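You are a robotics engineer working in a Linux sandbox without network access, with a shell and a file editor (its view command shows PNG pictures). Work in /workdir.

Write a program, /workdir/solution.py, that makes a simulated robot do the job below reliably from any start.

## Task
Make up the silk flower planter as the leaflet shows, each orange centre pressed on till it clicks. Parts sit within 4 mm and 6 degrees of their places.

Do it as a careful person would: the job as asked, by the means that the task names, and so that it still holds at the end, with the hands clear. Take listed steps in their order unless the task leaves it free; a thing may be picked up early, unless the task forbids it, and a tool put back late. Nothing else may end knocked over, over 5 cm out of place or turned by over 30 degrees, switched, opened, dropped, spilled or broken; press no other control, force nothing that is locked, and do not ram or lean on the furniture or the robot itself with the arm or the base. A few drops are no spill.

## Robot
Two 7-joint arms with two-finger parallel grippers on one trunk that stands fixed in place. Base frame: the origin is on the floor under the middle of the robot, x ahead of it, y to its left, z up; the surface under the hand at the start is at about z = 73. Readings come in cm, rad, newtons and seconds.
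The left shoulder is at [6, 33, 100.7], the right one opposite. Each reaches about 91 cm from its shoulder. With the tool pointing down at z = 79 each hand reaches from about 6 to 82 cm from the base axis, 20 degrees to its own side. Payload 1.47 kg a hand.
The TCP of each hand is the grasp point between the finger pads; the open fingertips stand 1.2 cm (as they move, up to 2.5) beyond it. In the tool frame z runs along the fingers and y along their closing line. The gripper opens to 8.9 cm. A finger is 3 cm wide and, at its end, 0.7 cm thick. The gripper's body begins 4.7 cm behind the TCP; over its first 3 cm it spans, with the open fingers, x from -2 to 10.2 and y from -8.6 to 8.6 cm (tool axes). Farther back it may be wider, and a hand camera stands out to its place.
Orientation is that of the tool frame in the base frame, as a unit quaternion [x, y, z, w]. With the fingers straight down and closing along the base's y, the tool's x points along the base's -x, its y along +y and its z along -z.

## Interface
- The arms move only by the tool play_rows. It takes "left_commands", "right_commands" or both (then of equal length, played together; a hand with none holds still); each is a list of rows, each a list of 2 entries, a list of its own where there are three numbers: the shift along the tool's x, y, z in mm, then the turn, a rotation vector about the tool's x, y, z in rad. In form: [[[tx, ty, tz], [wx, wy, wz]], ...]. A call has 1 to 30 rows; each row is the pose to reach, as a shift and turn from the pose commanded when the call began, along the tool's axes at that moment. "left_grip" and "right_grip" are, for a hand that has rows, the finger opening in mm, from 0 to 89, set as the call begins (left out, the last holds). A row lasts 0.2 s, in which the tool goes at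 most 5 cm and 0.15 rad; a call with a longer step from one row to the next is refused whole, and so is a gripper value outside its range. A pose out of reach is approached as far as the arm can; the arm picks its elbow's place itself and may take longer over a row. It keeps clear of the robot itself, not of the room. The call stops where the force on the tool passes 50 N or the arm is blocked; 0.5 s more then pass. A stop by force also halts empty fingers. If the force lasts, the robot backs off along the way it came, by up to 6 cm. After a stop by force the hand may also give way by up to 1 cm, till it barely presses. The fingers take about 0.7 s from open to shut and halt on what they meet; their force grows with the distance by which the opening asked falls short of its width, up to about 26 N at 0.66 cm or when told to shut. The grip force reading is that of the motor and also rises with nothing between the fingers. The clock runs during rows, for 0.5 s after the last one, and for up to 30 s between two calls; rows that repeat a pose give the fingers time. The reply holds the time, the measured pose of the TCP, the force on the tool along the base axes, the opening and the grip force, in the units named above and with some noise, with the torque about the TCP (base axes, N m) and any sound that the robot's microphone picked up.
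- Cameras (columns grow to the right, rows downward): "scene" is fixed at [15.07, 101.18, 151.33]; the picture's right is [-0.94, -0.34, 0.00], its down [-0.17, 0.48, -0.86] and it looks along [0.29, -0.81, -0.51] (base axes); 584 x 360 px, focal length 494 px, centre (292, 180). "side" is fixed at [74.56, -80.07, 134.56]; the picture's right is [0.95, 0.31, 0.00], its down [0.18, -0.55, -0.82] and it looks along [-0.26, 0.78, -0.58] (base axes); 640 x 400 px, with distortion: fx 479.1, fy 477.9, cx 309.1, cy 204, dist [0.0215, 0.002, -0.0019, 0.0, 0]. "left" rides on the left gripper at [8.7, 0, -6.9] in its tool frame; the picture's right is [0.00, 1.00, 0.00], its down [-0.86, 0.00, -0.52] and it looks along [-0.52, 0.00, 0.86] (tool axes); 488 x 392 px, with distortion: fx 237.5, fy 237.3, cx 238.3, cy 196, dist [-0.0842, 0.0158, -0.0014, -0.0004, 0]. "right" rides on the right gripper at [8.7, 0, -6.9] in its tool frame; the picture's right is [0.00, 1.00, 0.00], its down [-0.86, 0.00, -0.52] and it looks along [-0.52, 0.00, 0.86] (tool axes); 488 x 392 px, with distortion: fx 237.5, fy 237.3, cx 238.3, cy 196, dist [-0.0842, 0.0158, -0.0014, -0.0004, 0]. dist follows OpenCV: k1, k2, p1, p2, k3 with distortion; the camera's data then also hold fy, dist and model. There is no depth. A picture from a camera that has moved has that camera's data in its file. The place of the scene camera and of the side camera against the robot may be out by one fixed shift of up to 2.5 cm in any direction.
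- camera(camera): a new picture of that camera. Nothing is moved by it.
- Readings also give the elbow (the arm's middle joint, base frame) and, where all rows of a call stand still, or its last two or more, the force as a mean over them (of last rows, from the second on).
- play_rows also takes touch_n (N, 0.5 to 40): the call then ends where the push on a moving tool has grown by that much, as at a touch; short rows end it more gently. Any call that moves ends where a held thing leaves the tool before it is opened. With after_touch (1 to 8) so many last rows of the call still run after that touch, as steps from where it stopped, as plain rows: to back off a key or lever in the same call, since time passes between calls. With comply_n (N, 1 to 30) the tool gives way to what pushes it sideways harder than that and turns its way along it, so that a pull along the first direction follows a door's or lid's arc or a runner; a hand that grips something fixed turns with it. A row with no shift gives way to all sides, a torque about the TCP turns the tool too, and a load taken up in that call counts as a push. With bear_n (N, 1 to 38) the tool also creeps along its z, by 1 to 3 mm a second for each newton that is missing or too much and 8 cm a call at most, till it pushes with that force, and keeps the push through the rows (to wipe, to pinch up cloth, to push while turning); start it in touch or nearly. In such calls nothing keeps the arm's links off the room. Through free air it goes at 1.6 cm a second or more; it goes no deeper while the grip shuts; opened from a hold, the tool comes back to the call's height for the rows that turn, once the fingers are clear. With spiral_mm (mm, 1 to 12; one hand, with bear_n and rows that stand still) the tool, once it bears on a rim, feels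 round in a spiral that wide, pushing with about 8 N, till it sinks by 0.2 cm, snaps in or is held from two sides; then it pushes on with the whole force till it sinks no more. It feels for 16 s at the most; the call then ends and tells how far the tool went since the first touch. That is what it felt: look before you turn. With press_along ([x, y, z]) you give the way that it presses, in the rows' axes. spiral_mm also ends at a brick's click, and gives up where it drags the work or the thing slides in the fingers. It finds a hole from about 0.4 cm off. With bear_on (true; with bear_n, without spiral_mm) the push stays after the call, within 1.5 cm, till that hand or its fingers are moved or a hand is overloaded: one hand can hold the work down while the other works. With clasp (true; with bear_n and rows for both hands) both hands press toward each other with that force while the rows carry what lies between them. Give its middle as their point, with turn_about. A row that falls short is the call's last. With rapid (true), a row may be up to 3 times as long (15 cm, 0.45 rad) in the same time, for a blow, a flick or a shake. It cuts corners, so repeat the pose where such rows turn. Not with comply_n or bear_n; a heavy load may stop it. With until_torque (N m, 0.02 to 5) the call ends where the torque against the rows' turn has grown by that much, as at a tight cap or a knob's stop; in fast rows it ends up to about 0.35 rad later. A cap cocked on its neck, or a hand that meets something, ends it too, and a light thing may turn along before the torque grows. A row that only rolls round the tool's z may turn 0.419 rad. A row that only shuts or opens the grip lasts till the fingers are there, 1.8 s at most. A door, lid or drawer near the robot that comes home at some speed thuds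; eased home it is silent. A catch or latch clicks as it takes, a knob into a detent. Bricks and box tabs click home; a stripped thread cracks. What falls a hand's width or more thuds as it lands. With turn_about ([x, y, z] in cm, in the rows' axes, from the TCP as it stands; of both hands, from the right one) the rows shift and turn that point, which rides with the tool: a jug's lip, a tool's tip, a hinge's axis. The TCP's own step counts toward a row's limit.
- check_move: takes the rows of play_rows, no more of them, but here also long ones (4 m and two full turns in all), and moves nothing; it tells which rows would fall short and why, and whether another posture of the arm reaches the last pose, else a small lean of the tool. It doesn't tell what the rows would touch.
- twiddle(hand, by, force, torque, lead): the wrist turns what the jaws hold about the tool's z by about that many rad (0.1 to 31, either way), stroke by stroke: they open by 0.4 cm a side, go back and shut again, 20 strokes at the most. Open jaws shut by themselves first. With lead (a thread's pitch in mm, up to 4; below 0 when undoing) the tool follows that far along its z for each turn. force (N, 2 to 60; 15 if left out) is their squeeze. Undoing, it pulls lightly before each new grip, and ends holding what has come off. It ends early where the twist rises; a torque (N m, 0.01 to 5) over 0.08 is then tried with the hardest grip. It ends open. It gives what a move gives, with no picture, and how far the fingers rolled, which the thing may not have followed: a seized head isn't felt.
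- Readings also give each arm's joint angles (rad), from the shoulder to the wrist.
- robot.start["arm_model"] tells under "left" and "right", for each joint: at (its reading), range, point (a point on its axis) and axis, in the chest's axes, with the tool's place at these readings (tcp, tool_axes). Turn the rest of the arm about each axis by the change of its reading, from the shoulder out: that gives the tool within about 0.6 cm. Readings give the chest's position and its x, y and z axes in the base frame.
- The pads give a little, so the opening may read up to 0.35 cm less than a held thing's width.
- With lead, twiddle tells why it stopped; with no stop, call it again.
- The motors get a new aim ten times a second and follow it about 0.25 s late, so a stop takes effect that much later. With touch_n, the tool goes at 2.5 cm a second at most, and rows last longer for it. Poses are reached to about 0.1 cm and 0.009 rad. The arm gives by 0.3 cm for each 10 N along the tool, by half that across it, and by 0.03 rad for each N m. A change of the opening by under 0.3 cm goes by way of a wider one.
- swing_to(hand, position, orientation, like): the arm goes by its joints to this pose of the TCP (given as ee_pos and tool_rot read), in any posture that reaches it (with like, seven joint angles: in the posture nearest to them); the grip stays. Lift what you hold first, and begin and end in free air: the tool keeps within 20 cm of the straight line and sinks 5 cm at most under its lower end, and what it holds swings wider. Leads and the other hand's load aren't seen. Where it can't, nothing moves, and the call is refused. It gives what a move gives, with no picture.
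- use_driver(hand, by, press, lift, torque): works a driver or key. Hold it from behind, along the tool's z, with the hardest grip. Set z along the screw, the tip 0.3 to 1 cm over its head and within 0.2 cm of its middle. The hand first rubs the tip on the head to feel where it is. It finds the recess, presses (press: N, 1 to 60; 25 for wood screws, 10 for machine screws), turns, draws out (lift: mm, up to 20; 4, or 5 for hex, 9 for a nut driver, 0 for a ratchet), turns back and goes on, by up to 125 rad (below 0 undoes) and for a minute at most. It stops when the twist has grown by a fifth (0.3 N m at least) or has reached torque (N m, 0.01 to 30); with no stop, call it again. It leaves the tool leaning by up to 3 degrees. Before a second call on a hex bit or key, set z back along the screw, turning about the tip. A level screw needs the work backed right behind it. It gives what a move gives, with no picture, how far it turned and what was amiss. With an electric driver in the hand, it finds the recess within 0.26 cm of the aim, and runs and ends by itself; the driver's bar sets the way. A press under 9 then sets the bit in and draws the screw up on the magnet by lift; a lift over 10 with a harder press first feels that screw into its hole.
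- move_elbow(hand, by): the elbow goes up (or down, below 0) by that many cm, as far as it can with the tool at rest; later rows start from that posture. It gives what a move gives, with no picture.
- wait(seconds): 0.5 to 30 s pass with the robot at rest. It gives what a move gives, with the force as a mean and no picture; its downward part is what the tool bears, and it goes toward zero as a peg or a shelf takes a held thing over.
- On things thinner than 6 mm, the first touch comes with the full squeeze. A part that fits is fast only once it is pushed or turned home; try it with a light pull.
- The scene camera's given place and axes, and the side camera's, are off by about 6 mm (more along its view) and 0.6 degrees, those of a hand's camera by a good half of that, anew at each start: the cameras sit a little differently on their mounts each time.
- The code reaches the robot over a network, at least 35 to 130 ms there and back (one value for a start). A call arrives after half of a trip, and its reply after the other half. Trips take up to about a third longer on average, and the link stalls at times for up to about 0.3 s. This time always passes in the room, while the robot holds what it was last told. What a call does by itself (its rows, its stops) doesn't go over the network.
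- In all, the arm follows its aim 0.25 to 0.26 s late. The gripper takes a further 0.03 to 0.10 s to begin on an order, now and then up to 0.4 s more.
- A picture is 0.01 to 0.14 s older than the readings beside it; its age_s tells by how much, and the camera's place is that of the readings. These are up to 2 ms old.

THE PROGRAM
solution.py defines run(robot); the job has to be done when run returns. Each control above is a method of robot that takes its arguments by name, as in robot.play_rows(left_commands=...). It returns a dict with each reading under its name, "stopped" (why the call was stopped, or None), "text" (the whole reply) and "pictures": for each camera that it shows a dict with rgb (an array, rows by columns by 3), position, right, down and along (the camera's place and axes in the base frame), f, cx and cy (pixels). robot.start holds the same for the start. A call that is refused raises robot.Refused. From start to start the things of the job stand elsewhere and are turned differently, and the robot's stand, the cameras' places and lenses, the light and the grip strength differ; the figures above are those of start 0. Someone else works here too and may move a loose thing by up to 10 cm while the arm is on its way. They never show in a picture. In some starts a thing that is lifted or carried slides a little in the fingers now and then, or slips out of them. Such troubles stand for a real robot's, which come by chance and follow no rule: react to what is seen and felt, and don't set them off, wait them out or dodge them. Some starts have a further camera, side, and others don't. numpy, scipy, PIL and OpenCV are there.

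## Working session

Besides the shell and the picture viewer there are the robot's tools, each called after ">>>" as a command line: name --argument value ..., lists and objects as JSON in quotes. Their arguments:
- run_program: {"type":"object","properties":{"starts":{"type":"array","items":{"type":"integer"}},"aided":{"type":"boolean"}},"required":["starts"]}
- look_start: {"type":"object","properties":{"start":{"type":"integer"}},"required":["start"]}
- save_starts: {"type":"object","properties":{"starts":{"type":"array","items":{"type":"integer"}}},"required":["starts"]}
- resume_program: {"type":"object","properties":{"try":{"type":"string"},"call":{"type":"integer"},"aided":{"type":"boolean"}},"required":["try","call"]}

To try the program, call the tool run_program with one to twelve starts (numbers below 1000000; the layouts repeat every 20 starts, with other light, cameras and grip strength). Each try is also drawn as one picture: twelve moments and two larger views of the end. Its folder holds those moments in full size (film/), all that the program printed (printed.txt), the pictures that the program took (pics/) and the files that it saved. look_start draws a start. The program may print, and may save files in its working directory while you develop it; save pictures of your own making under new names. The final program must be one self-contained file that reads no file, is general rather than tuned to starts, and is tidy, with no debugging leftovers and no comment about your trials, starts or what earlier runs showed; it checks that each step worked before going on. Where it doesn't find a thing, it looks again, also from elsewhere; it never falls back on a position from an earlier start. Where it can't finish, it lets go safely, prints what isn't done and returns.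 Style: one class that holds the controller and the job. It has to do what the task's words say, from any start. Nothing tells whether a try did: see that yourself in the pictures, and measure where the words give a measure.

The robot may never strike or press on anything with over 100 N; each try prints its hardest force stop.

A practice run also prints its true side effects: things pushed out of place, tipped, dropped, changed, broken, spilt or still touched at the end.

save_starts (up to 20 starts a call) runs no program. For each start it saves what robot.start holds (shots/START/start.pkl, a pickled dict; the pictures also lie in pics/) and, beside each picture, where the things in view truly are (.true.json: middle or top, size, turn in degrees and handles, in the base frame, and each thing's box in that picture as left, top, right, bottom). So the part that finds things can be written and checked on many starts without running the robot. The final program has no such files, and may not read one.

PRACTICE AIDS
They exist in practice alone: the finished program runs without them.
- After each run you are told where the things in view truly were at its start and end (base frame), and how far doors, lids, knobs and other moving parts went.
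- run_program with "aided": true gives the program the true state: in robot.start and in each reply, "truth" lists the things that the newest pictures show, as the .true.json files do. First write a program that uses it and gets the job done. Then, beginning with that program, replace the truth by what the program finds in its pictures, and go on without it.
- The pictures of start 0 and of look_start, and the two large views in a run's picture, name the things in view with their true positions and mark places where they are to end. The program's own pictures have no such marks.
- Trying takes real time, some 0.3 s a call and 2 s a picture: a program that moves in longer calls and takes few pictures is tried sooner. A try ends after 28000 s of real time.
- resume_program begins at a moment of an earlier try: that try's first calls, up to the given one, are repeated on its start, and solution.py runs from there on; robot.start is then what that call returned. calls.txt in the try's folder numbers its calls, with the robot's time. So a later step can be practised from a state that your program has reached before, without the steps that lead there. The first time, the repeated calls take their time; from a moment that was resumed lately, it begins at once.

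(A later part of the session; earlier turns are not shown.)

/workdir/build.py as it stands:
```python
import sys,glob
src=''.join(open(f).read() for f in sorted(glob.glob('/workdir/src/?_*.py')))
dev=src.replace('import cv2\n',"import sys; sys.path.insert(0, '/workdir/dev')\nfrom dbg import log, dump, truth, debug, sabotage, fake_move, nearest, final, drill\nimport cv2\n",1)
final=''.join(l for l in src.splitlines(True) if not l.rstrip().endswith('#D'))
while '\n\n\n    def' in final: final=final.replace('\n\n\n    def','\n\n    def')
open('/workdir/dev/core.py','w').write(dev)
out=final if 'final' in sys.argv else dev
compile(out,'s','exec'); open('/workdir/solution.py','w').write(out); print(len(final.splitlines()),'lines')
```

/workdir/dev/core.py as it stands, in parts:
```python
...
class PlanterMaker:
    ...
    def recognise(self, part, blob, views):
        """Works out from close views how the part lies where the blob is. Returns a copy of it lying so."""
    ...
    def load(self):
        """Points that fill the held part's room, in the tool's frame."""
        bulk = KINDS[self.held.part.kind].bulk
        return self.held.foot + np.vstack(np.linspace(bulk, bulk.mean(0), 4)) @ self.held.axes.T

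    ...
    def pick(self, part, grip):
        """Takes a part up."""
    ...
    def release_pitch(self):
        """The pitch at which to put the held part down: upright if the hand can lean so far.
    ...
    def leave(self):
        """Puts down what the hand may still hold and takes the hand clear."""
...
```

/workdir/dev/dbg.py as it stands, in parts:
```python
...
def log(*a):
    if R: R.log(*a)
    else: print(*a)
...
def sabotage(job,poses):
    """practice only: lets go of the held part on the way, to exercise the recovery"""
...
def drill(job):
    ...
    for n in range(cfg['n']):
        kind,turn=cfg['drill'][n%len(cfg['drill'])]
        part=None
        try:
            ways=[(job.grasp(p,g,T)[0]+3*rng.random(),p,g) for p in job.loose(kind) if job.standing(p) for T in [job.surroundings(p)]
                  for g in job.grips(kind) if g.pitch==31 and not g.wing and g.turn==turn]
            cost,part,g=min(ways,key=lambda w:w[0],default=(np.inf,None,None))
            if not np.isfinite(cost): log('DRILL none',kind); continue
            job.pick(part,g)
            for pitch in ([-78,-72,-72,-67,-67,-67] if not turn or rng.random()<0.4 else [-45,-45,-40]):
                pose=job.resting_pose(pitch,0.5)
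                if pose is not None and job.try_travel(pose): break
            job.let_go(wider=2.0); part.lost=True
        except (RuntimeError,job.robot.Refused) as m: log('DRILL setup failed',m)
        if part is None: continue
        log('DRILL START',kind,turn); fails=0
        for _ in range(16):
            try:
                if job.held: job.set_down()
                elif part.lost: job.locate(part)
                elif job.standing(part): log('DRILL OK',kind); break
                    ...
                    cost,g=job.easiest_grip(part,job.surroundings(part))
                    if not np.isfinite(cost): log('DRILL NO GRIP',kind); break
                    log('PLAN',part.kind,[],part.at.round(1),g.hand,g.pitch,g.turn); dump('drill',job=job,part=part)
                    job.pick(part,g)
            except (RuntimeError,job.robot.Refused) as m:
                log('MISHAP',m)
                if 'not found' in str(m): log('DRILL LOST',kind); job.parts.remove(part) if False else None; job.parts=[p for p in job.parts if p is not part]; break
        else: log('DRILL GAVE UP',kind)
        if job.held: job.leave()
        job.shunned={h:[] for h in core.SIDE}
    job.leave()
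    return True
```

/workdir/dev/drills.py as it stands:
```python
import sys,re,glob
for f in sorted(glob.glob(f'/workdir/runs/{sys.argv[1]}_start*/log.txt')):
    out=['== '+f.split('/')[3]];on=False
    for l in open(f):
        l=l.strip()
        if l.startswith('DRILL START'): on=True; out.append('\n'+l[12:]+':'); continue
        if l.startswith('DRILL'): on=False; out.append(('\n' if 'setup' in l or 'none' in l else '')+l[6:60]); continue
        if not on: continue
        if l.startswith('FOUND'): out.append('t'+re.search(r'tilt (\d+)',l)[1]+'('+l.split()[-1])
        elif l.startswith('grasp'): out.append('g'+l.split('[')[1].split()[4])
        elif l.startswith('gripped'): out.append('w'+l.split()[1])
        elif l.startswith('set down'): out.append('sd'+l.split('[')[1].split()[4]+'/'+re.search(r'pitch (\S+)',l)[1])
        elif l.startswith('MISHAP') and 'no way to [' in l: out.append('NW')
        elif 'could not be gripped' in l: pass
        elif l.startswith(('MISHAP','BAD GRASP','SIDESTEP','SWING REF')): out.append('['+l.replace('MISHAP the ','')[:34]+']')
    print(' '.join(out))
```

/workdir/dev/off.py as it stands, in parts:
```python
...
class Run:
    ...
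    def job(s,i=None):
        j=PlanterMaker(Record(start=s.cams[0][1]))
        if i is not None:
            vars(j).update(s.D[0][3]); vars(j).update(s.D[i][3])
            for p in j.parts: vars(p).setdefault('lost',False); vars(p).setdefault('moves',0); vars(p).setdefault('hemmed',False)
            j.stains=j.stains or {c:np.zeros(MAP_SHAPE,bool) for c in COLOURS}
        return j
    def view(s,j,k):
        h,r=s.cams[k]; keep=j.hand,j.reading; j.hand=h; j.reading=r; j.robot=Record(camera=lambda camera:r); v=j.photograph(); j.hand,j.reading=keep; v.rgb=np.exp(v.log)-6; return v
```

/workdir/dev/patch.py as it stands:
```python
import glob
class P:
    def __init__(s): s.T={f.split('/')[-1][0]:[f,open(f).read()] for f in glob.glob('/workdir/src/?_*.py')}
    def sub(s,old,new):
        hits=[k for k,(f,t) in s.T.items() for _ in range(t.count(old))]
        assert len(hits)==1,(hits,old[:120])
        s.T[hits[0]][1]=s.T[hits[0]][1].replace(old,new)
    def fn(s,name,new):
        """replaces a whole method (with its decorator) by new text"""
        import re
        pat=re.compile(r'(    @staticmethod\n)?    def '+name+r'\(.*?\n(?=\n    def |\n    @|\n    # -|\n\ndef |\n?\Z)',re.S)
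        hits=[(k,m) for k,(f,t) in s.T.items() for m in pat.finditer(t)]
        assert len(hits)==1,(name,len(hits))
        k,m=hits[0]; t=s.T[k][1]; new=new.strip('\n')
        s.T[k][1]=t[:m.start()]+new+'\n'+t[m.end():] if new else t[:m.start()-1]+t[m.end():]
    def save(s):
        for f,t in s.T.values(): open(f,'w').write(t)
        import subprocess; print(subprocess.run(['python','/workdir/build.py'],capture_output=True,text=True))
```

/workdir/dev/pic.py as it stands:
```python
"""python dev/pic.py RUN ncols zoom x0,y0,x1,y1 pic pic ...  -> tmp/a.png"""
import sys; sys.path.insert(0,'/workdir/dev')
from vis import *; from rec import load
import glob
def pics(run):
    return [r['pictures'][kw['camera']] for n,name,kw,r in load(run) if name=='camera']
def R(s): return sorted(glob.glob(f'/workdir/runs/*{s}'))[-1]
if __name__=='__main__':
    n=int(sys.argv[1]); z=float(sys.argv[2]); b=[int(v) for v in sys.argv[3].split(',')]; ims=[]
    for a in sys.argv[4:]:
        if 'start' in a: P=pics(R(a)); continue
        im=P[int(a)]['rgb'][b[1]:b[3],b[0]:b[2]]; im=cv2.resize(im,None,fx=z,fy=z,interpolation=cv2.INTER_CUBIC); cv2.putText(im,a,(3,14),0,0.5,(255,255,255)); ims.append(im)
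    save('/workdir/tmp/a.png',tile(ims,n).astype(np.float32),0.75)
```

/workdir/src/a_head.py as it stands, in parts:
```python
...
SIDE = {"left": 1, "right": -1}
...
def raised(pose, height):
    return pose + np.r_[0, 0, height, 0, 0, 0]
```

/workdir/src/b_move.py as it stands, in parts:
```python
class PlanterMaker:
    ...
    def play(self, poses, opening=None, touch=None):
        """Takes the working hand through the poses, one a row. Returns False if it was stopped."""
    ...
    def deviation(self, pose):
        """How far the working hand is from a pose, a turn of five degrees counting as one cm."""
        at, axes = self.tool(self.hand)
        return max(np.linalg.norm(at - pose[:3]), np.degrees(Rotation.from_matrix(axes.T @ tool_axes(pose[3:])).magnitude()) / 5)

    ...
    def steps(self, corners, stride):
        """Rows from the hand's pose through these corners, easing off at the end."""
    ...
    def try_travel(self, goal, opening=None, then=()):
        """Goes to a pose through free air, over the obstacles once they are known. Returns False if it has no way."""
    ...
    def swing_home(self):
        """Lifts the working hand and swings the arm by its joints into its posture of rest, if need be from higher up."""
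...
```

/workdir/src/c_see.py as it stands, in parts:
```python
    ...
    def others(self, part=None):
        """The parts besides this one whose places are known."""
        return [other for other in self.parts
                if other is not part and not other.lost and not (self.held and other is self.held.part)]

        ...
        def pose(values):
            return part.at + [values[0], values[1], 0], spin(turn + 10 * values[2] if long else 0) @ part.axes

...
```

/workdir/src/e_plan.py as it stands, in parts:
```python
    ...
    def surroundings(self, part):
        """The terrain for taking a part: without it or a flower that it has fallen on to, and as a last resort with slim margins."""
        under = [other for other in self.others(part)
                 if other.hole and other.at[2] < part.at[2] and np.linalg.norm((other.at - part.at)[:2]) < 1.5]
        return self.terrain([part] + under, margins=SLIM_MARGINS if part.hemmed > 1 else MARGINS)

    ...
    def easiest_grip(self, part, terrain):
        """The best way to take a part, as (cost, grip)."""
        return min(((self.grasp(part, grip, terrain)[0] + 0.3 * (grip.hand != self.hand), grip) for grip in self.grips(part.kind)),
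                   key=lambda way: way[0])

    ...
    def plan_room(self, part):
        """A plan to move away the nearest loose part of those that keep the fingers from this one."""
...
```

```bash
cd /workdir && grep -B4 "NO GRIP" runs/037_start2228/log.txt | grep FOUND | cut -c1-120; cat > tmp/p5.py <<'EOF'
import sys; sys.path.insert(0,'/workdir/dev')
from patch import P
p=P()
p.sub('''        worth -= 0.5 * (abs(pitch) > 40) * np.maximum(6 - SIDE[self.hand] * spots[:, 1], 0) * (spots[:, 0] < 44)
''','''        worth -= 0.5 * (abs(pitch) > STEEP) * np.maximum([40, 4] - spots[:, :2] * [1, SIDE[self.hand]], 0).sum(axis=1)
''')
p.sub('''RELEASE_PITCHES = (-67, 46)''','''STEEP = 40  # beyond this pitch the arm needs room from the body, and goes back the way that it came
RELEASE_PITCHES = (-67, 46)''')
p.sub('''        held = self.held
        pitch = self.release_pitch()
''','''        held, start = self.held, self.pose[self.hand]
        pitch = self.release_pitch()
''')
p.sub('''        held.part.lost = not held.sure or rise > 0
''','''        held.part.lost = not held.sure or rise > 0
        if abs(pitch) > STEEP:
            self.try_travel(raised(start, 4.0))
''')
p.save()
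EOF
python tmp/p5.py; python dev/lint.py; cat > tmp/t77.py <<'EOF'
import sys; sys.path.insert(0,'/workdir/dev')
from off import *
r=Run('037_start2228'); idx=[i for i,d in enumerate(r.D) if d[0]=='examine' and d[4]['part'].kind=='centre']
i=idx[-1]; j=r.job(i); kw=r.D[i][4]; npic=r.D[i][2]
part=[p for p in j.parts if p.kind=='centre' and p.lost][0]
views=[r.view(j,k) for k in range(npic-kw['n'],npic)]
f=j.recognise(part,kw['blob'],views); part.at,part.axes,part.lost=f.at,f.axes,False
print(part.at,part.axes[:,2],j.planter,[(p.kind,p.at[:2].round(1).tolist()) for p in j.others() if np.linalg.norm(p.at-part.at)<9],npic)
for h in (0,2):
    part.hemmed=h; print(j.easiest_grip(part,j.surroundings(part))[0], j.plan_room(part) is not None)
EOF
python tmp/t77.py
```

```text
  FOUND centre [42.   7.6 73.7] tilt 90 None 0.69 TRUE None
CompletedProcess(args=['python', '/workdir/build.py'], returncode=0, stdout='1679 lines\n', stderr='')
undefined self. set() unused methods set()
undefined names set() unused set()
long lines []
  WAYS [(90, 0.7, None, 0.69), (90, 0.7, None, 0.69), (90, 0.7, None, 0.68), (90, 0.7, None, 0.69), (89, 0.7, None, 0.69)]
[42.07  7.64 73.67] [ 0.75 -0.66  0.  ] namespace(at=array([ 65.08, -10.03,  72.96]), yaw=np.float64(-2.1696107072065143)) [('small', [45.9, 12.7]), ('calyx', [41.0, 5.1]), ('centre', [42.1, 7.6])] 146
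inf True
inf True
```

```bash
cd /workdir && sed -i 's/\[-78,-72,-72,-67,-67,-67\]/[-67,-67,-67]/; s/            job.let_go(wider=2.0); part.lost=True/            job.let_go(wider=2.0); part.lost=True; job.try_travel(core.raised(back,4.0))/; s/            job.pick(part,g)\n            for pitch/XX/' dev/dbg.py && python - <<'EOF'
t=open('/workdir/dev/dbg.py').read()
t=t.replace("            job.pick(part,g)\n            for pitch","            job.pick(part,g); back=job.pose[job.hand]\n            for pitch")
t=t.replace("    job.leave()\n    return True","    try: job.leave()\n    except RuntimeError as m: log('DRILL leave',m)\n    return True")
open('/workdir/dev/dbg.py','w').write(t)
EOF
echo '{"p":{},"each":1,"tilt":[0,25],"move":0,"drill":[["leaf",0],["centre",0]],"n":8}' > dev/cfg.json; python build.py
```

```text
1679 lines
```

>>> run_program --starts '[2053,2178,2030,2086]' --aided true

```text
start 2053: the program ran to its end; ended at 1367 s after 747 calls; force stops 0; side effects: none; picture: runs/038_start2053/film.png
truly, at the start (base frame, cm): flower planter middle [53.1, 7.1, 75.4], turned -100.0 degrees; flower stem middle [47.4, 24.0, 80.0], turned -90.0 degrees; leaf pair middle [42.9, 32.5, 73.7], turned -101.0 degrees; flower calyx middle [24.9, 12.4, 73.5], turned -147.0 degrees; large pink petal cup middle [32.1, -7.2, 74.0], turned -76.0 degrees; small pink petal cup middle [35.5, 1.6, 74.0], turned -152.0 degrees; flower stem middle [51.2, 24.0, 80.0], turned -90.0 degrees; leaf pair middle [54.0, 31.4, 73.7], turned 175.0 degrees; flower calyx middle [34.0, 21.0, 73.5], turned -47.0 degrees; large yellow petal cup middle [40.9, 16.8, 74.0], turned -1.0 degrees; small yellow petal cup middle [26.1, 0.9, 74.0], turned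 -80.0 degrees; flower stem middle [55.0, 24.0, 80.0], turned -90.0 degrees; leaf pair middle [70.5, 29.9, 73.7], turned 139.0 degrees; flower calyx middle [32.5, 34.3, 73.5], turned 65.0 degrees; large purple petal cup middle [54.4, -12.9, 74.0], turned 69.0 degrees; small purple petal cup middle [28.1, -21.5, 74.0], turned 102.0 degrees
truly, at the end (base frame, cm): flower planter middle [53.1, 7.1, 75.4], turned -100.0 degrees; flower stem middle [47.4, 24.0, 80.0], turned -90.0 degrees; leaf pair middle [42.9, 32.5, 73.7], turned -101.0 degrees; large pink petal cup middle [32.1, -7.2, 74.0], turned -76.0 degrees; small pink petal cup middle [35.5, 1.6, 74.0], turned -152.0 degrees; flower stem middle [51.2, 24.0, 80.0], turned -90.0 degrees; leaf pair middle [54.0, 31.4, 73.7], turned 175.0 degrees; flower calyx middle [34.0, 21.0, 73.5], turned -47.0 degrees; large yellow petal cup middle [40.5, 7.2, 74.0], turned -2.0 degrees; flower stem middle [55.0, 24.0, 80.0], turned -90.0 degrees; leaf pair middle [40.3, -20.9, 73.7], turned 70.0 degrees; flower calyx middle [32.5, 34.3, 73.5], turned 65.0 degrees; large purple petal cup middle [54.4, -12.9, 74.0], turned 69.0 degrees; bow pick middle [23.9, 27.0, 76.0], turned -96.0 degrees; flower centre middle [32.8, 10.6, 74.2], turned -153.0 degrees; flower centre middle [49.3, -22.4, 74.2], turned -74.0 degrees

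start 2178: the program ran to its end; ended at 1033 s after 484 calls; force stops 0; side effects: none; picture: runs/038_start2178/film.png
truly, at the start (base frame, cm): flower planter middle [63.8, -7.9, 75.4], turned -90.0 degrees; flower stem middle [59.1, 8.9, 80.0], turned -88.0 degrees; leaf pair middle [57.5, 19.6, 73.7], turned -60.0 degrees; flower calyx middle [85.3, 17.2, 73.5], turned 106.0 degrees; large pink petal cup middle [60.6, -28.6, 74.0], turned -1.0 degrees; small pink petal cup middle [49.5, -12.3, 74.0], turned 180.0 degrees; flower stem middle [62.9, 9.0, 80.0], turned -88.0 degrees; leaf pair middle [52.5, -5.2, 73.7], turned 143.0 degrees; flower calyx middle [41.6, 15.3, 73.5], turned -67.0 degrees; large yellow petal cup middle [36.9, -33.4, 74.0], turned -165.0 degrees; small yellow petal cup middle [39.2, -3.9, 74.0], turned -128.0 degrees; flower stem middle [66.7, 9.1, 80.0], turned -88.0 degrees; leaf pair middle [68.3, 14.5, 73.7], turned -2.0 degrees; flower calyx middle [36.7, -15.6, 73.5], turned -107.0 degrees; large purple petal cup middle [49.3, -33.9, 74.0], turned -84.0 degrees; small purple petal cup middle [64.4, -36.3, 74.0], turned -39.0 degrees
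truly, at the end (base frame, cm): flower planter middle [63.8, -7.9, 75.4], turned -90.0 degrees; flower stem middle [59.1, 8.9, 80.0], turned -88.0 degrees; leaf pair middle [57.5, 19.6, 73.7], turned -60.0 degrees; flower calyx middle [85.3, 17.2, 73.5], turned 106.0 degrees; large pink petal cup middle [60.6, -28.6, 74.0], turned -1.0 degrees; small pink petal cup middle [49.6, -12.3, 74.0], turned -179.0 degrees; flower stem middle [62.9, 9.0, 80.0], turned -88.0 degrees; leaf pair middle [44.1, -6.2, 73.7], turned -2.0 degrees; flower calyx middle [41.6, 15.3, 73.5], turned -67.0 degrees; large yellow petal cup middle [36.9, -33.4, 74.0], turned -165.0 degrees; small yellow petal cup middle [39.1, -3.9, 74.0], turned -135.0 degrees; flower stem middle [66.7, 9.1, 80.0], turned -88.0 degrees; leaf pair middle [68.3, 14.5, 73.7], turned -2.0 degrees; flower calyx middle [36.7, -15.6, 73.5], turned -107.0 degrees; large purple petal cup middle [49.3, -33.9, 74.0], turned -84.0 degrees; small purple petal cup middle [64.4, -36.3, 74.0], turned -39.0 degrees

start 2030: the program ran to its end; ended at 1724 s after 953 calls; force stops 0; side effects: flo leaves1 on the floor; picture: runs/038_start2030/film.png
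truly, at the start (base frame, cm): flower planter middle [59.4, -8.8, 75.4], turned -91.0 degrees; flower stem middle [57.4, 9.0, 80.0], turned -90.0 degrees; leaf pair middle [46.3, 18.1, 73.7], turned 108.0 degrees; flower calyx middle [37.8, 18.1, 73.5], turned 73.0 degrees; large pink petal cup middle [64.6, -29.2, 74.0], turned -150.0 degrees; small pink petal cup middle [37.8, -36.2, 74.0], turned -112.0 degrees; flower stem middle [61.2, 9.0, 80.0], turned -90.0 degrees; leaf pair middle [56.0, 16.6, 73.7], turned 10.0 degrees; flower calyx middle [38.9, 10.4, 73.5], turned 134.0 degrees; large yellow petal cup middle [80.6, -33.2, 74.0], turned 59.0 degrees; small yellow petal cup middle [48.6, -5.0, 74.0], turned 89.0 degrees; flower stem middle [65.0, 9.0, 80.0], turned -90.0 degrees; leaf pair middle [76.4, 20.3, 73.7], turned -2.0 degrees; flower calyx middle [48.9, -17.2, 73.5], turned -83.0 degrees; large purple petal cup middle [47.2, -25.2, 74.0], turned 98.0 degrees; small purple petal cup middle [56.3, -26.2, 74.0], turned 30.0 degrees
truly, at the end (base frame, cm): flower planter middle [59.4, -8.8, 75.4], turned -91.0 degrees; flower stem middle [57.4, 9.0, 80.0], turned -90.0 degrees; leaf pair middle [37.5, -13.5, 73.7], turned -1.0 degrees; flower calyx middle [37.1, 18.6, 73.5], turned 62.0 degrees; large pink petal cup middle [64.6, -29.2, 74.0], turned -150.0 degrees; small pink petal cup middle [37.8, -36.2, 74.0], turned -112.0 degrees; flower stem middle [61.2, 9.0, 80.0], turned -90.0 degrees; leaf pair middle [40.7, 29.1, 0.7], turned -19.0 degrees; flower calyx middle [38.9, 10.4, 73.5], turned 134.0 degrees; large yellow petal cup middle [80.6, -33.2, 74.0], turned 59.0 degrees; small yellow petal cup middle [48.6, -5.0, 74.0], turned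 89.0 degrees; flower stem middle [65.0, 9.0, 80.0], turned -90.0 degrees; leaf pair middle [76.4, 20.3, 73.7], turned -2.0 degrees; flower calyx middle [48.9, -17.2, 73.5], turned -83.0 degrees; large purple petal cup middle [47.2, -25.2, 74.0], turned 98.0 degrees; small purple petal cup middle [56.3, -26.2, 74.0], turned 30.0 degrees

start 2086: the program ran to its end; ended at 1741 s after 934 calls; force stops 0; side effects: none; picture: runs/038_start2086/film.png
truly, at the start (base frame, cm): flower planter middle [54.3, 4.0, 75.4], turned -90.0 degrees; flower stem middle [51.0, 23.5, 80.0], turned -72.0 degrees; leaf pair middle [40.8, 11.4, 73.7], turned -179.0 degrees; flower calyx middle [40.3, 31.1, 73.5], turned 168.0 degrees; large pink petal cup middle [41.5, -2.2, 74.0], turned 160.0 degrees; small pink petal cup middle [62.9, -15.2, 74.0], turned 11.0 degrees; flower stem middle [54.6, 24.7, 80.0], turned -72.0 degrees; leaf pair middle [64.7, 25.5, 73.7], turned -89.0 degrees; flower calyx middle [32.7, 37.5, 73.5], turned 18.0 degrees; large yellow petal cup middle [51.9, -22.3, 74.0], turned 172.0 degrees; small yellow petal cup middle [34.0, 22.5, 74.0], turned -36.0 degrees; flower stem middle [58.2, 25.9, 80.0], turned -72.0 degrees; leaf pair middle [55.4, 35.1, 73.7], turned -18.0 degrees; flower calyx middle [41.4, 6.2, 73.5], turned 60.0 degrees; large purple petal cup middle [63.5, -4.4, 74.0], turned 0.0 degrees; small purple petal cup middle [30.8, 4.0, 74.0], turned -31.0 degrees
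truly, at the end (base frame, cm): flower planter middle [54.3, 4.0, 75.4], turned -90.0 degrees; flower stem middle [51.0, 23.5, 80.0], turned -72.0 degrees; leaf pair middle [41.9, -22.4, 73.7], turned 62.0 degrees; flower calyx middle [40.3, 31.1, 73.5], turned 168.0 degrees; large pink petal cup middle [41.5, -2.2, 74.0], turned 160.0 degrees; small pink petal cup middle [62.9, -15.2, 74.0], turned 11.0 degrees; flower stem middle [54.6, 24.7, 80.0], turned -72.0 degrees; leaf pair middle [64.7, 25.5, 73.7], turned -89.0 degrees; flower calyx middle [32.7, 37.5, 73.5], turned 18.0 degrees; large yellow petal cup middle [51.9, -22.3, 74.0], turned 172.0 degrees; small yellow petal cup middle [34.0, 22.5, 74.0], turned -36.0 degrees; flower stem middle [58.2, 25.9, 80.0], turned -72.0 degrees; leaf pair middle [55.4, 35.1, 73.7], turned -18.0 degrees; flower calyx middle [41.4, 6.2, 73.5], turned 60.0 degrees; large purple petal cup middle [63.5, -4.4, 74.0], turned 0.0 degrees; small purple petal cup middle [30.8, 4.0, 74.0], turned -31.0 degrees
```

```bash
cd /workdir && python dev/drills.py 038 | cut -c1-300
```

```text
== 038_start2030 
setup failed the left arm has no way to its rest 
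leaf 0: sd31./31 NW sd31./31 NW sd31./31 NW sd31./31 NW sd31./31 NW sd31./31 NW sd31./31 NW sd31./31 NW sd31./31 NW sd31./31 NW sd31./31 NW sd31./31 NW sd31./31 NW sd31./31 NW sd31./31 NW sd31./31 NW GAVE UP leaf 
centre 0: t90(None g25. w1.56 sd-65./-65 t90(None g25. w1.55 sd-65./-65 t0(None OK centre 
setup failed the green leaf is not where it was 
leaf 0: t180(180) g35. w1.67 sd-67./-145 t92(90) g0. [BAD GRASP True 7.21] [green leaf was not found] LOST leaf 
centre 0: t90(None g25. w1.57 sd-65./-65 t0(None OK centre 
leaf 0: t0(0) OK leaf 
centre 0: t90(None g25. w1.56 sd-65./-65 t0(None OK centre 
leaf 0: t180(180) g-56. w1.67 sd46./124 t72(72) g0. w1.37 sd-0./0 t72(72) g7. w8.37 sd-65./-65 t0(0) OK leaf 
setup failed the left arm has no way to its rest 
centre 0: sd31./31 NW sd31./31 NW sd31./31 NW sd31./31 NW sd31./31 NW sd31./31 NW sd31./31 NW sd31./31 NW sd31./31 NW sd31./31 NW sd31./31 NW sd31./31 NW sd31./31 NW sd31./31 NW sd31./31 NW sd31./31 NW GAVE UP centre
== 038_start2053 
leaf 0: t180(180) g35. w1.65 sd-67./-145 t0(0) OK leaf 
centre 0: t90(None g35. w1.54 sd-55./-55 t0(None OK centre 
leaf 0: t72(72) g-7. w8.37 sd46./65 t0(0) OK leaf 
centre 0: t180(None g0. w1.57 sd35./180 t90(None g-45. w1.57 sd45./45 t0(None OK centre 
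none leaf 
centre 0: t90(None g25. w1.54 sd-65./-65 t90(None g-56. w1.55 sd34./34 t0(None OK centre 
none leaf 
centre 0: t90(None g15. w1.57 sd15./-75 t90(None g0. w1.57 sd-0./90 t90(None g25. w1.54 sd-65./-65 t0(None OK centre
== 038_start2086 
leaf 0: t180(180) g-45. w1.67 sd46./135 t0(0) OK leaf 
centre 0: t90(None g-56. w1.55 sd34./34 t0(None OK centre 
leaf 0: t0(0) OK leaf 
setup failed the orange centre slipped out of the fing 
centre 0: t90(None g25. w1.57 sd-65./-65 t0(None OK centre 
leaf 0: t160(157) g25. w1.67 [SIDESTEP [-1.5  0. ] [0. 0.]] sd-67./-135 t0(0) OK leaf 
centre 0: t90(None g25. w1.56 sd-65./-65 t0(None OK centre 
leaf 0: t72(72) g0. [BAD GRASP True 7.16] t72(72) g0. [BAD GRASP True 7.21] t72(72) g0. [BAD GRASP True 7.17] t72(72) g0. w1.41 sd0./0 t72(72) g7. w8.37 sd-65./-65 t0(0) OK leaf 
centre 0: t90(None g25. w1.55 sd-65./-65 t0(None OK centre
== 038_start2178 
leaf 0: t180(180) g35. w1.67 sd-67./-145 t0(0) OK leaf 
centre 0: t90(None g25. w1.6 sd-65./-65 t0(None OK centre 
none leaf 
setup failed the right arm has no way to its rest 
centre 0: sd31./31 NW sd31./31 NW sd31./31 NW sd31./31 NW sd31./31 NW sd31./31 NW sd31./31 NW sd31./31 NW sd31./31 NW sd31./31 NW sd31./31 NW sd31./31 NW sd31./31 NW sd31./31 NW sd31./31 NW sd31./31 NW GAVE UP centre 
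none leaf 
setup failed the left arm has no way to its rest 
centre 0: sd31./31 NW sd31./31 NW sd31./31 NW sd31./31 NW sd31./31 NW sd31./31 NW sd31./31 NW sd31./31 NW sd31./31 NW sd31./31 NW sd31./31 NW sd31./31 NW sd31./31 NW sd31./31 NW sd31./31 NW sd31./31 NW GAVE UP centre 
none leaf 
setup failed the orange centre is not where it was 
centre 0: t90(None g25. w1.55 sd-65./-65 t0(None OK centre
```

```bash
cd /workdir; for s in 2030 2178; do grep -n -B13 -A3 "setup failed the .* arm has no way to its rest" runs/038_start$s/log.txt | grep -v "SWING REFUSED" | cut -c1-215 | sed 's/F \[[^]]*\]//'; done | head -64
```

```text
85-  gripped 1.67
86-  #114 t173 l n6 [55.24, 16.53, 79.08]  w 1.67   
87-  #116 t183 l n20 [42.63, 7.45, 84.91]  w 1.67   
88-  #117 t185 l n13 [37.27, 3.58, 81.96]  w 1.67   
89-  #118 t187 l n3 [37.27, 3.57, 81.96]  w 1.67   
90-  #119 t189 l n9 [37.31, 3.7, 101.91]  w 1.67   
92-  #120 t190 l n3 [37.21, 3.61, 104.96]  w 1.67   
94-  #121 t191 l n3 [37.26, 3.61, 107.94]  w 1.67   
96-  #122 t192 l n3 [37.2, 3.51, 111.01]  w 1.67   
98:DRILL setup failed the left arm has no way to its rest
99-DRILL START leaf 0
100-  set down [36.6  1.1 76.2 20.  31.   0. ] part pitch 31 rise 0
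101-  #123 check left hand would fall short: row 7, 8, 9, 10, 11, 12, 13, 14 (row 7: joint 6, 7 at its end (1 is at the shoulder); short by 2.2 cm and 0.192 rad; another posture of the arm reaches the last pose)
--
860-  gripped 1.57
861-  #908 t1591 l n6 [35.62, 3.04, 80.31]  w 1.57   
862-  #910 t1606 l n20 [40.87, 11.7, 79.26]  w 1.57   
863-  #911 t1610 l n12 [43.01, 15.42, 78.49]  w 1.57   
864-  #912 t1611 l n3 [43.13, 15.42, 78.49]  w 1.57   
865-  #913 t1613 l n10 [42.95, 15.32, 102.06]  w 1.57   
867-  #914 t1614 l n3 [43.08, 15.42, 105.01]  w 1.57   
869-  #915 t1616 l n3 [43.04, 15.32, 107.91]  w 1.57   
871-  #916 t1617 l n3 [43.09, 15.24, 110.93]  w 1.57   
873:DRILL setup failed the left arm has no way to its rest
874-DRILL START centre 0
875-  set down [49.1 17.8 77.4 20.  31.   0. ] part pitch 31 rise 0
876-  #917 check left hand would fall short: row 1, 2, 3, 4, 5, 6, 7, 8, 9, 10, 11, 12, 13, 14, 15 (row 1: joint 1, 5 at its end (1 is at the shoulder); short by 0.5 cm and 0.052 rad; another posture of the arm reac
256-  gripped 1.54
257-  #297 t516 r n6 [34.79, -43.73, 80.16]  w 1.54   
258-  #299 t538 r n20 [45.77, -25.49, 81.34]  w 1.54   
259-  #300 t540 r n13 [46.69, -20.54, 81.51]  w 1.54   
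260-  #301 t541 r n3 [46.7, -20.55, 81.51]  w 1.54   
261-  #302 t543 r n9 [46.47, -20.37, 102.06]  w 1.54   
263-  #303 t544 r n3 [46.61, -20.54, 104.94]  w 1.54   
265-  #304 t546 r n3 [46.62, -20.53, 107.86]  w 1.54   
267-  #305 t547 r n3 [46.57, -20.45, 110.84]  w 1.54   
269:DRILL setup failed the right arm has no way to its rest
270-DRILL START centre 0
271-  set down [ 50.5   0.1  77.4 -20.   31.    0. ] part pitch 31 rise 0
272-  #306 check right hand would fall short: row 8, 9, 10, 11, 12, 13, 14, 15, 16 (row 8: joint 6, 7 at its end (1 is at the shoulder); short by 2.7 cm and 0.279 rad; another posture of the arm reaches the last pos
--
371-  gripped 1.58
372-  #357 t723 l n6 [42.84, 4.19, 80.33]  w 1.58   
373-  #359 t742 l n20 [38.1, 5.31, 79.13]  w 1.58   
374-  #360 t745 l n11 [36.91, 5.74, 78.67]  w 1.58   
375-  #361 t746 l n3 [36.86, 5.73, 78.65]  w 1.58   
376-  #362 t749 l n10 [36.95, 5.5, 99.15]  w 1.58   
378-  #363 t750 l n4 [37.01, 5.36, 100.04]  w 1.58   
380-  #364 t751 l n5 [37.15, 5.16, 101.74]  w 1.58   
382-  #365 t752 l n6 [37.22, 5.1, 102.85]  w 1.58   
384:DRILL setup failed the left arm has no way to its rest
385-DRILL START centre 0
386-  set down [47.6  1.3 77.4 20.  31.   0. ] part pitch 31 rise 0
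387-  #366 check left hand would fall short: row 1, 2, 3, 4, 5, 6, 7, 8, 9, 10, 11, 12, 13, 14 (row 1: joint 1, 5 at its end (1 is at the shoulder); short by 0.9 cm and 0.122 rad; another posture of the arm reaches 
```

```bash
cd /workdir && grep -n -B14 -A5 "BAD GRASP True 7.21" runs/038_start2030/log.txt | cut -c1-190
```

```text
380-  #385 pic70 right
381-  #387 t721 r n14 [48.9, 4.18, 82.21] F [1.1, 0.8, -0.3] w 8.86 {'right_grip': 89.0}  
382-  #388 pic71 right
383-  BLOB leaf [49.5  4.1 74.1] 89 3
384-  WAYS [(72, 0.9, None, 0.34), (54, 1.7, None, 0.32), (54, 1.7, None, 0.32), (72, 0.9, None, 0.34), (84, 1.1, None, 0.38)]
385-  FOUND leaf [30.7 -5.9 74.4] tilt 92 None 0.54 TRUE ([0.1, -0.1], -1.9, 'yaw', np.float64(-69.9), 'tilt', 90)
386-PLAN leaf [] [30.7 -5.9 74.4] right 0 90
387-  grasp [ 30.8  -6.8  75.  -77.5   0.    0. ] 7.3
388-  #390 t730 r n18 [30.74, -6.96, 78.09] F [-0.4, -1.1, 0.1] w 8.86 {'right_grip': 89.0}  
389-  #391 t731 r n1 [30.75, -6.95, 78.09] F [0.7, -0.1, 0.0] w 8.86   
390-  #392 pic72 right
391-  last look 0.99 0.0
392-  #393 t734 r n10 [30.79, -6.86, 75.14] F [0.2, -0.7, -0.1] w 8.86 {'touch_n': 4}  
393-  #394 t735 r n3 [30.78, -6.86, 75.14] F [-0.7, -0.5, 0.2] w 7.21 {'right_grip': 72.00000000000001}  thud
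394:  BAD GRASP True 7.21
395-  #395 t736 r n3 [30.77, -6.83, 75.03] F [0.5, -0.3, 0.8] w 8.85 {'right_grip': 89.0}  
396-  #396 t738 r n5 [30.8, -6.86, 78.2] F [-0.7, 0.0, -0.2] w 8.85   
397-MISHAP the green leaf could not be gripped
398-  #398 t740 r n10 [27.01, -4.2, 94.64] F [-0.1, 0.5, 0.4] w 8.85 {'right_grip': 89.0}  
399-  #399 pic73 right
```

```bash
cd /workdir && cat > tmp/p6.py <<'EOF'
import sys; sys.path.insert(0,'/workdir/dev')
from patch import P
p=P()
p.sub('''            self.swing_home()
            raise RuntimeError(f"the {self.hand} arm was stopped on its way")
''','''            self.retrace(course)
            raise RuntimeError(f"the {self.hand} arm was stopped on its way")
''')
p.sub('''        poses = sabotage(self, poses)  #D
''','''        poses = sabotage(self, poses)  #D
        course = np.vstack([self.pose[self.hand], poses])
''')
p.sub('''    def travel(self, goal, opening=None, then=()):
''','''    def retrace(self, course):
        """Takes the working hand back to the start of a course on which it was stopped."""
        reached = np.linalg.norm((course - self.pose[self.hand]) * [1, 1, 1, 0.2, 0.2, 0.2], axis=1).argmin()
        back = self.play(self.steps(course[reached::-1], 4.0))
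        log('  RETRACED', reached, len(course), back)  #D

    def travel(self, goal, opening=None, then=()):
''')
p.sub('''        back = self.play(self.steps(course[reached::-1], 4.0))
        log('  RETRACED', reached, len(course), back)  #D
''','''        self.play(self.steps(course[reached::-1], 4.0))
        log('  RETRACED', reached, len(course), round(self.deviation(course[0]), 1))  #D
''')
p.save()
EOF
python tmp/p6.py; python dev/lint.py; sed -i "s/'SIDESTEP','SWING REF'/'SIDESTEP','SWING REF','RETRACED'/; s/        if not on: continue/        if not on and not l.startswith('RETRACED'): continue/" dev/drills.py; grep -c . runs/038_start2178/calls.txt; grep -n "DRILL START centre\|DRILL OK\|gripped" runs/038_start2178/log.txt | head -8
```

```text
CompletedProcess(args=['python', '/workdir/build.py'], returncode=0, stdout='1685 lines\n', stderr='')
undefined self. set() unused methods set()
undefined names set() unused set()
long lines []
476
86:  gripped 1.67
129:  gripped 1.67
157:DRILL OK leaf
183:  gripped 1.57
192:DRILL START centre 0
219:  gripped 1.6
244:DRILL OK centre
256:  gripped 1.54
```

>>> run_program --starts '[2178,2030,2053]' --aided true

```text
start 2178: the program ran to its end; ended at 693 s after 390 calls; force stops 0; side effects: none; picture: runs/039_start2178/film.png
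truly, at the start (base frame, cm): flower planter middle [63.8, -7.9, 75.4], turned -90.0 degrees; flower stem middle [59.1, 8.9, 80.0], turned -88.0 degrees; leaf pair middle [57.5, 19.6, 73.7], turned -60.0 degrees; flower calyx middle [85.3, 17.2, 73.5], turned 106.0 degrees; large pink petal cup middle [60.6, -28.6, 74.0], turned -1.0 degrees; small pink petal cup middle [49.5, -12.3, 74.0], turned 180.0 degrees; flower stem middle [62.9, 9.0, 80.0], turned -88.0 degrees; leaf pair middle [52.5, -5.2, 73.7], turned 143.0 degrees; flower calyx middle [41.6, 15.3, 73.5], turned -67.0 degrees; large yellow petal cup middle [36.9, -33.4, 74.0], turned -165.0 degrees; small yellow petal cup middle [39.2, -3.9, 74.0], turned -128.0 degrees; flower stem middle [66.7, 9.1, 80.0], turned -88.0 degrees; leaf pair middle [68.3, 14.5, 73.7], turned -2.0 degrees; flower calyx middle [36.7, -15.6, 73.5], turned -107.0 degrees; large purple petal cup middle [49.3, -33.9, 74.0], turned -84.0 degrees; small purple petal cup middle [64.4, -36.3, 74.0], turned -39.0 degrees
truly, at the end (base frame, cm): flower planter middle [63.8, -7.9, 75.4], turned -90.0 degrees; flower stem middle [59.1, 8.9, 80.0], turned -88.0 degrees; leaf pair middle [57.5, 19.6, 73.7], turned -60.0 degrees; flower calyx middle [85.3, 17.2, 73.5], turned 106.0 degrees; large pink petal cup middle [60.6, -28.6, 74.0], turned -1.0 degrees; small pink petal cup middle [49.5, -12.3, 74.0], turned 180.0 degrees; flower stem middle [62.9, 9.0, 80.0], turned -88.0 degrees; leaf pair middle [52.4, 1.1, 73.7], turned 87.0 degrees; flower calyx middle [41.6, 15.3, 73.5], turned -67.0 degrees; large yellow petal cup middle [36.9, -33.4, 74.0], turned -165.0 degrees; small yellow petal cup middle [39.2, -3.9, 74.0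], turned -128.0 degrees; flower stem middle [66.7, 9.1, 80.0], turned -88.0 degrees; leaf pair middle [68.3, 14.5, 73.7], turned -2.0 degrees; flower calyx middle [36.7, -15.6, 73.5], turned -107.0 degrees; large purple petal cup middle [49.3, -33.9, 74.0], turned -84.0 degrees; small purple petal cup middle [64.4, -36.3, 74.0], turned -39.0 degrees

start 2030: the program ran to its end; ended at 1697 s after 955 calls; force stops 0; side effects: none; picture: runs/039_start2030/film.png
truly, at the start (base frame, cm): flower planter middle [59.4, -8.8, 75.4], turned -91.0 degrees; flower stem middle [57.4, 9.0, 80.0], turned -90.0 degrees; leaf pair middle [46.3, 18.1, 73.7], turned 108.0 degrees; flower calyx middle [37.8, 18.1, 73.5], turned 73.0 degrees; large pink petal cup middle [64.6, -29.2, 74.0], turned -150.0 degrees; small pink petal cup middle [37.8, -36.2, 74.0], turned -112.0 degrees; flower stem middle [61.2, 9.0, 80.0], turned -90.0 degrees; leaf pair middle [56.0, 16.6, 73.7], turned 10.0 degrees; flower calyx middle [38.9, 10.4, 73.5], turned 134.0 degrees; large yellow petal cup middle [80.6, -33.2, 74.0], turned 59.0 degrees; small yellow petal cup middle [48.6, -5.0, 74.0], turned 89.0 degrees; flower stem middle [65.0, 9.0, 80.0], turned -90.0 degrees; leaf pair middle [76.4, 20.3, 73.7], turned -2.0 degrees; flower calyx middle [48.9, -17.2, 73.5], turned -83.0 degrees; large purple petal cup middle [47.2, -25.2, 74.0], turned 98.0 degrees; small purple petal cup middle [56.3, -26.2, 74.0], turned 30.0 degrees
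truly, at the end (base frame, cm): flower planter middle [59.4, -8.8, 75.4], turned -91.0 degrees; flower stem middle [57.5, 9.0, 80.0], turned -90.0 degrees; leaf pair middle [39.2, -15.5, 73.7], turned -159.0 degrees; flower calyx middle [37.8, 18.1, 73.5], turned 73.0 degrees; large pink petal cup middle [64.6, -29.2, 74.0], turned -150.0 degrees; small pink petal cup middle [37.8, -36.2, 74.0], turned -112.0 degrees; flower stem middle [61.3, 9.0, 80.0], turned -90.0 degrees; leaf pair middle [44.4, 3.8, 73.7], turned -127.0 degrees; flower calyx middle [38.9, 10.4, 73.5], turned 134.0 degrees; large yellow petal cup middle [80.6, -33.2, 74.0], turned 59.0 degrees; small yellow petal cup middle [48.6, -5.0, 74.0], turned 89.0 degrees; flower stem middle [65.1, 9.0, 80.0], turned -90.0 degrees; leaf pair middle [76.4, 20.3, 73.7], turned -2.0 degrees; flower calyx middle [48.9, -17.2, 73.5], turned -83.0 degrees; large purple petal cup middle [47.2, -25.2, 74.0], turned 98.0 degrees; small purple petal cup middle [56.3, -26.2, 74.0], turned 30.0 degrees

start 2053: the program ran to its end; ended at 1043 s after 542 calls; force stops 0; side effects: none; picture: runs/039_start2053/film.png
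truly, at the start (base frame, cm): flower planter middle [53.1, 7.1, 75.4], turned -100.0 degrees; flower stem middle [47.4, 24.0, 80.0], turned -90.0 degrees; leaf pair middle [42.9, 32.5, 73.7], turned -101.0 degrees; flower calyx middle [24.9, 12.4, 73.5], turned -147.0 degrees; large pink petal cup middle [32.1, -7.2, 74.0], turned -76.0 degrees; small pink petal cup middle [35.5, 1.6, 74.0], turned -152.0 degrees; flower stem middle [51.2, 24.0, 80.0], turned -90.0 degrees; leaf pair middle [54.0, 31.4, 73.7], turned 175.0 degrees; flower calyx middle [34.0, 21.0, 73.5], turned -47.0 degrees; large yellow petal cup middle [40.9, 16.8, 74.0], turned -1.0 degrees; small yellow petal cup middle [26.1, 0.9, 74.0], turned -80.0 degrees; flower stem middle [55.0, 24.0, 80.0], turned -90.0 degrees; leaf pair middle [70.5, 29.9, 73.7], turned 139.0 degrees; flower calyx middle [32.5, 34.3, 73.5], turned 65.0 degrees; large purple petal cup middle [54.4, -12.9, 74.0], turned 69.0 degrees; small purple petal cup middle [28.1, -21.5, 74.0], turned 102.0 degrees
truly, at the end (base frame, cm): flower planter middle [53.1, 7.1, 75.4], turned -100.0 degrees; flower stem middle [47.4, 24.0, 80.0], turned -90.0 degrees; leaf pair middle [42.9, 32.5, 73.7], turned -101.0 degrees; small pink petal cup middle [35.5, 1.6, 74.0], turned -152.0 degrees; flower stem middle [51.2, 24.0, 80.0], turned -90.0 degrees; leaf pair middle [54.0, 31.4, 73.7], turned 175.0 degrees; flower calyx middle [34.0, 21.0, 73.5], turned -47.0 degrees; large yellow petal cup middle [40.9, 16.8, 74.0], turned -1.0 degrees; flower stem middle [55.0, 24.0, 80.0], turned -90.0 degrees; leaf pair middle [46.1, 12.3, 73.7], turned 38.0 degrees; flower calyx middle [32.5, 34.3, 73.5], turned 65.0 degrees; large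 purple petal cup middle [54.4, -12.9, 74.0], turned 69.0 degrees; bow pick middle [27.5, 28.2, 73.7], turned -63.0 degrees; flower centre middle [37.7, -16.7, 74.2], turned -95.0 degrees; flower centre middle [48.0, -21.1, 74.2], turned -12.0 degrees; flower centre middle [40.2, -7.8, 74.2], turned 118.0 degrees
```

```bash
cd /workdir && python dev/drills.py 039 | cut -c1-260
```

```text
== 039_start2030 
leaf 0: t180(180) NO GRIP leaf 
centre 0: t180(None g0. w1.59 sd-56./-180 [orange centre slipped out of the f] [RETRACED 0 18 0.1] [left arm was stopped on its way] t90(None g-56. w1.57 sd34./34 t0(None OK centre 
leaf 0: t72(72) g7. w8.36 sd-65./-65 t0(0) OK leaf 
centre 0: t180(None g0. w1.55 sd-56./-180 t90(None g25. w1.61 sd-65./-65 t0(None OK centre 
leaf 0: t72(72) g0. w1.42 sd0./0 t72(72) g7. w8.36 sd-65./-65 t0(0) OK leaf [RETRACED 29 35 0.2] 
setup failed the right arm was stopped on its way 
centre 0: sd31./31 OK centre 
leaf 0: t20(19) g0. [BAD GRASP True 2.34] t20(19) g0. [BAD GRASP True 2.33] t19(19) g15. [BAD GRASP True 2.36] t18(17) g-7. w1.83 sd-24.1/-24 t0(0) OK leaf 
centre 0: t2(None g0. w1.59 sd2./2 t1(None g0. w1.6 sd1.1/1 t1(None OK centre
== 039_start2053 
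leaf 0: t0(0) OK leaf 
centre 0: t90(None g25. w1.56 sd-65./-65 [orange centre slipped out of the f] t0(None OK centre 
none leaf 
centre 0: t180(None g0. w1.55 sd-56./-180 [RETRACED 33 38 0.2] [left arm was stopped on its way] sd-56./-180 t90(None g0. w1.59 sd-0./90 t90(None g25. w1.55 sd-65./-65 t0(None OK centre 
none leaf 
centre 0: t180(None g7. w1.6 sd-56./-173 t90(None g25. w1.57 sd-65./-65 t0(None OK centre 
none leaf [RETRACED 23 28 0.2] 
setup failed the left arm was stopped on its way 
centre 0: sd31./31 OK centre
== 039_start2178 
leaf 0: t0(0) OK leaf 
centre 0: t1(None OK centre 
none leaf 
centre 0: t90(None g25. w1.56 sd-65./-65 t0(None OK centre 
none leaf [RETRACED 22 28 0.1] 
setup failed the left arm was stopped on its way 
centre 0: sd31./31 OK centre 
none leaf 
centre 0: t90(None g25. w1.56 sd-65./-65 t0(None OK centre
```

```bash
cd /workdir; cat > tmp/t78.py <<'EOF'
import pickle,numpy as np
run='runs/039_start2053'; last=None
with open(run+'/rec.pkl','rb') as f:
    while True:
        try: n,name,kw,o=pickle.load(f)
        except EOFError: break
        if name=='camera':
            for t in o.get('truth') or []:
                if 'bow' in t['name']:
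                    c=np.round(t['centre'],0).tolist()
                    if last is None or c!=last[1]: print('change',last,'->',n,t['centre'],t['tilt'])
                    last=(n,c)
        elif o.get('heard') and 'thud' in str(o['heard']): print(n,o['heard'])
EOF
python tmp/t78.py; grep -E "set down|RETRACED|DRILL|blocked" -A1 runs/039_start2053/log.txt | grep -v "^--" | sed 's/F \[[^]]*\]//' | cut -c1-110 | tail -42
```

```text
DRILL OK leaf
  #158 t279 l n23 [34.04, 53.9, 104.04]  w 8.87 {'left_grip': 89.0}  
DRILL START centre 0
  #187 t334 r n19 [34.13, -53.96, 104.01]  w 8.86 {'right_grip': 89.0}  
  set down [ 42.3 -18.1  75.6 -40.  -65.    0. ] part pitch -65 rise 0
  #221 t397 r n23 [42.13, -18.01, 76.74]  w 0.47   
DRILL OK centre
DRILL none leaf
  #245 t436 r n21 [33.9, -53.89, 104.07]  w 8.87 {'right_grip': 89.0}  
DRILL START centre 0
  #264 t479 l n7 [37.76, 1.66, 94.65]  w 8.84 {'left_grip': 89.0}  
  set down [ 32.   11.7  75.9 200.  -56.    0. ] part pitch -180 rise 0
  #290 t535 l n20 [41.78, 4.16, 80.53]  w 1.55   
  RETRACED 33 38 0.2
MISHAP the left arm was stopped on its way
  set down [ 41.    3.1  75.9 180.  -56.    0. ] part pitch -180 rise 0
  #296 t572 l n20 [40.85, 3.82, 78.76]  w 1.55   
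  set down [ 44.2 -25.2  76.   30.   -0.    0. ] part pitch 90 rise 0
  #333 t654 l n14 [44.23, -25.22, 77.21]  w 1.56   
  set down [ 50.  -22.2  75.6 -30.  -65.    0. ] part pitch -65 rise 0
  #372 t723 r n20 [49.45, -22.47, 80.11]  w 1.55   
DRILL OK centre
DRILL none leaf
  #405 t779 r n20 [43.75, -18.04, 85.43]  w 4.97 {'right_grip': 50.0}  
DRILL START centre 0
  #433 t827 r n7 [51.21, -25.46, 94.63]  w 8.91 {'right_grip': 89.0}  
  set down [ 62.1 -29.7  75.7 -60.  -56.    0. ] part pitch -173 rise 0
  #459 t883 r n16 [62.11, -29.62, 76.91]  w 1.6   
  set down [  43.1  -13.5   75.5 -140.   -65.     0. ] part pitch -65 rise 0
  #491 t942 r n20 [43.06, -13.44, 76.77]  w 1.57   
DRILL OK centre
DRILL none leaf
  #517 t984 r n21 [33.94, -53.99, 103.98]  w 8.86 {'right_grip': 89.0}  
  #532 t1017 l n7 [40.11, 5.92, 79.31]  w 1.63  stopped in row 5 (left hand): the arm was blocked (forearm on 
  #533 t1018 l n3 [40.12, 5.92, 79.31]  w 1.63   
  RETRACED 23 28 0.2
DRILL setup failed the left arm was stopped on its way
DRILL START centre 0
  set down [ 37.2 -16.7  77.5  20.   31.    0. ] part pitch 31 rise 0
  #537 t1030 l n6 [37.21, -16.77, 78.64]  w 1.63   
DRILL OK centre
  #542 t1043 l n27 [33.89, 53.95, 104.0]  w 8.87 {'left_grip': 89.0}  
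```

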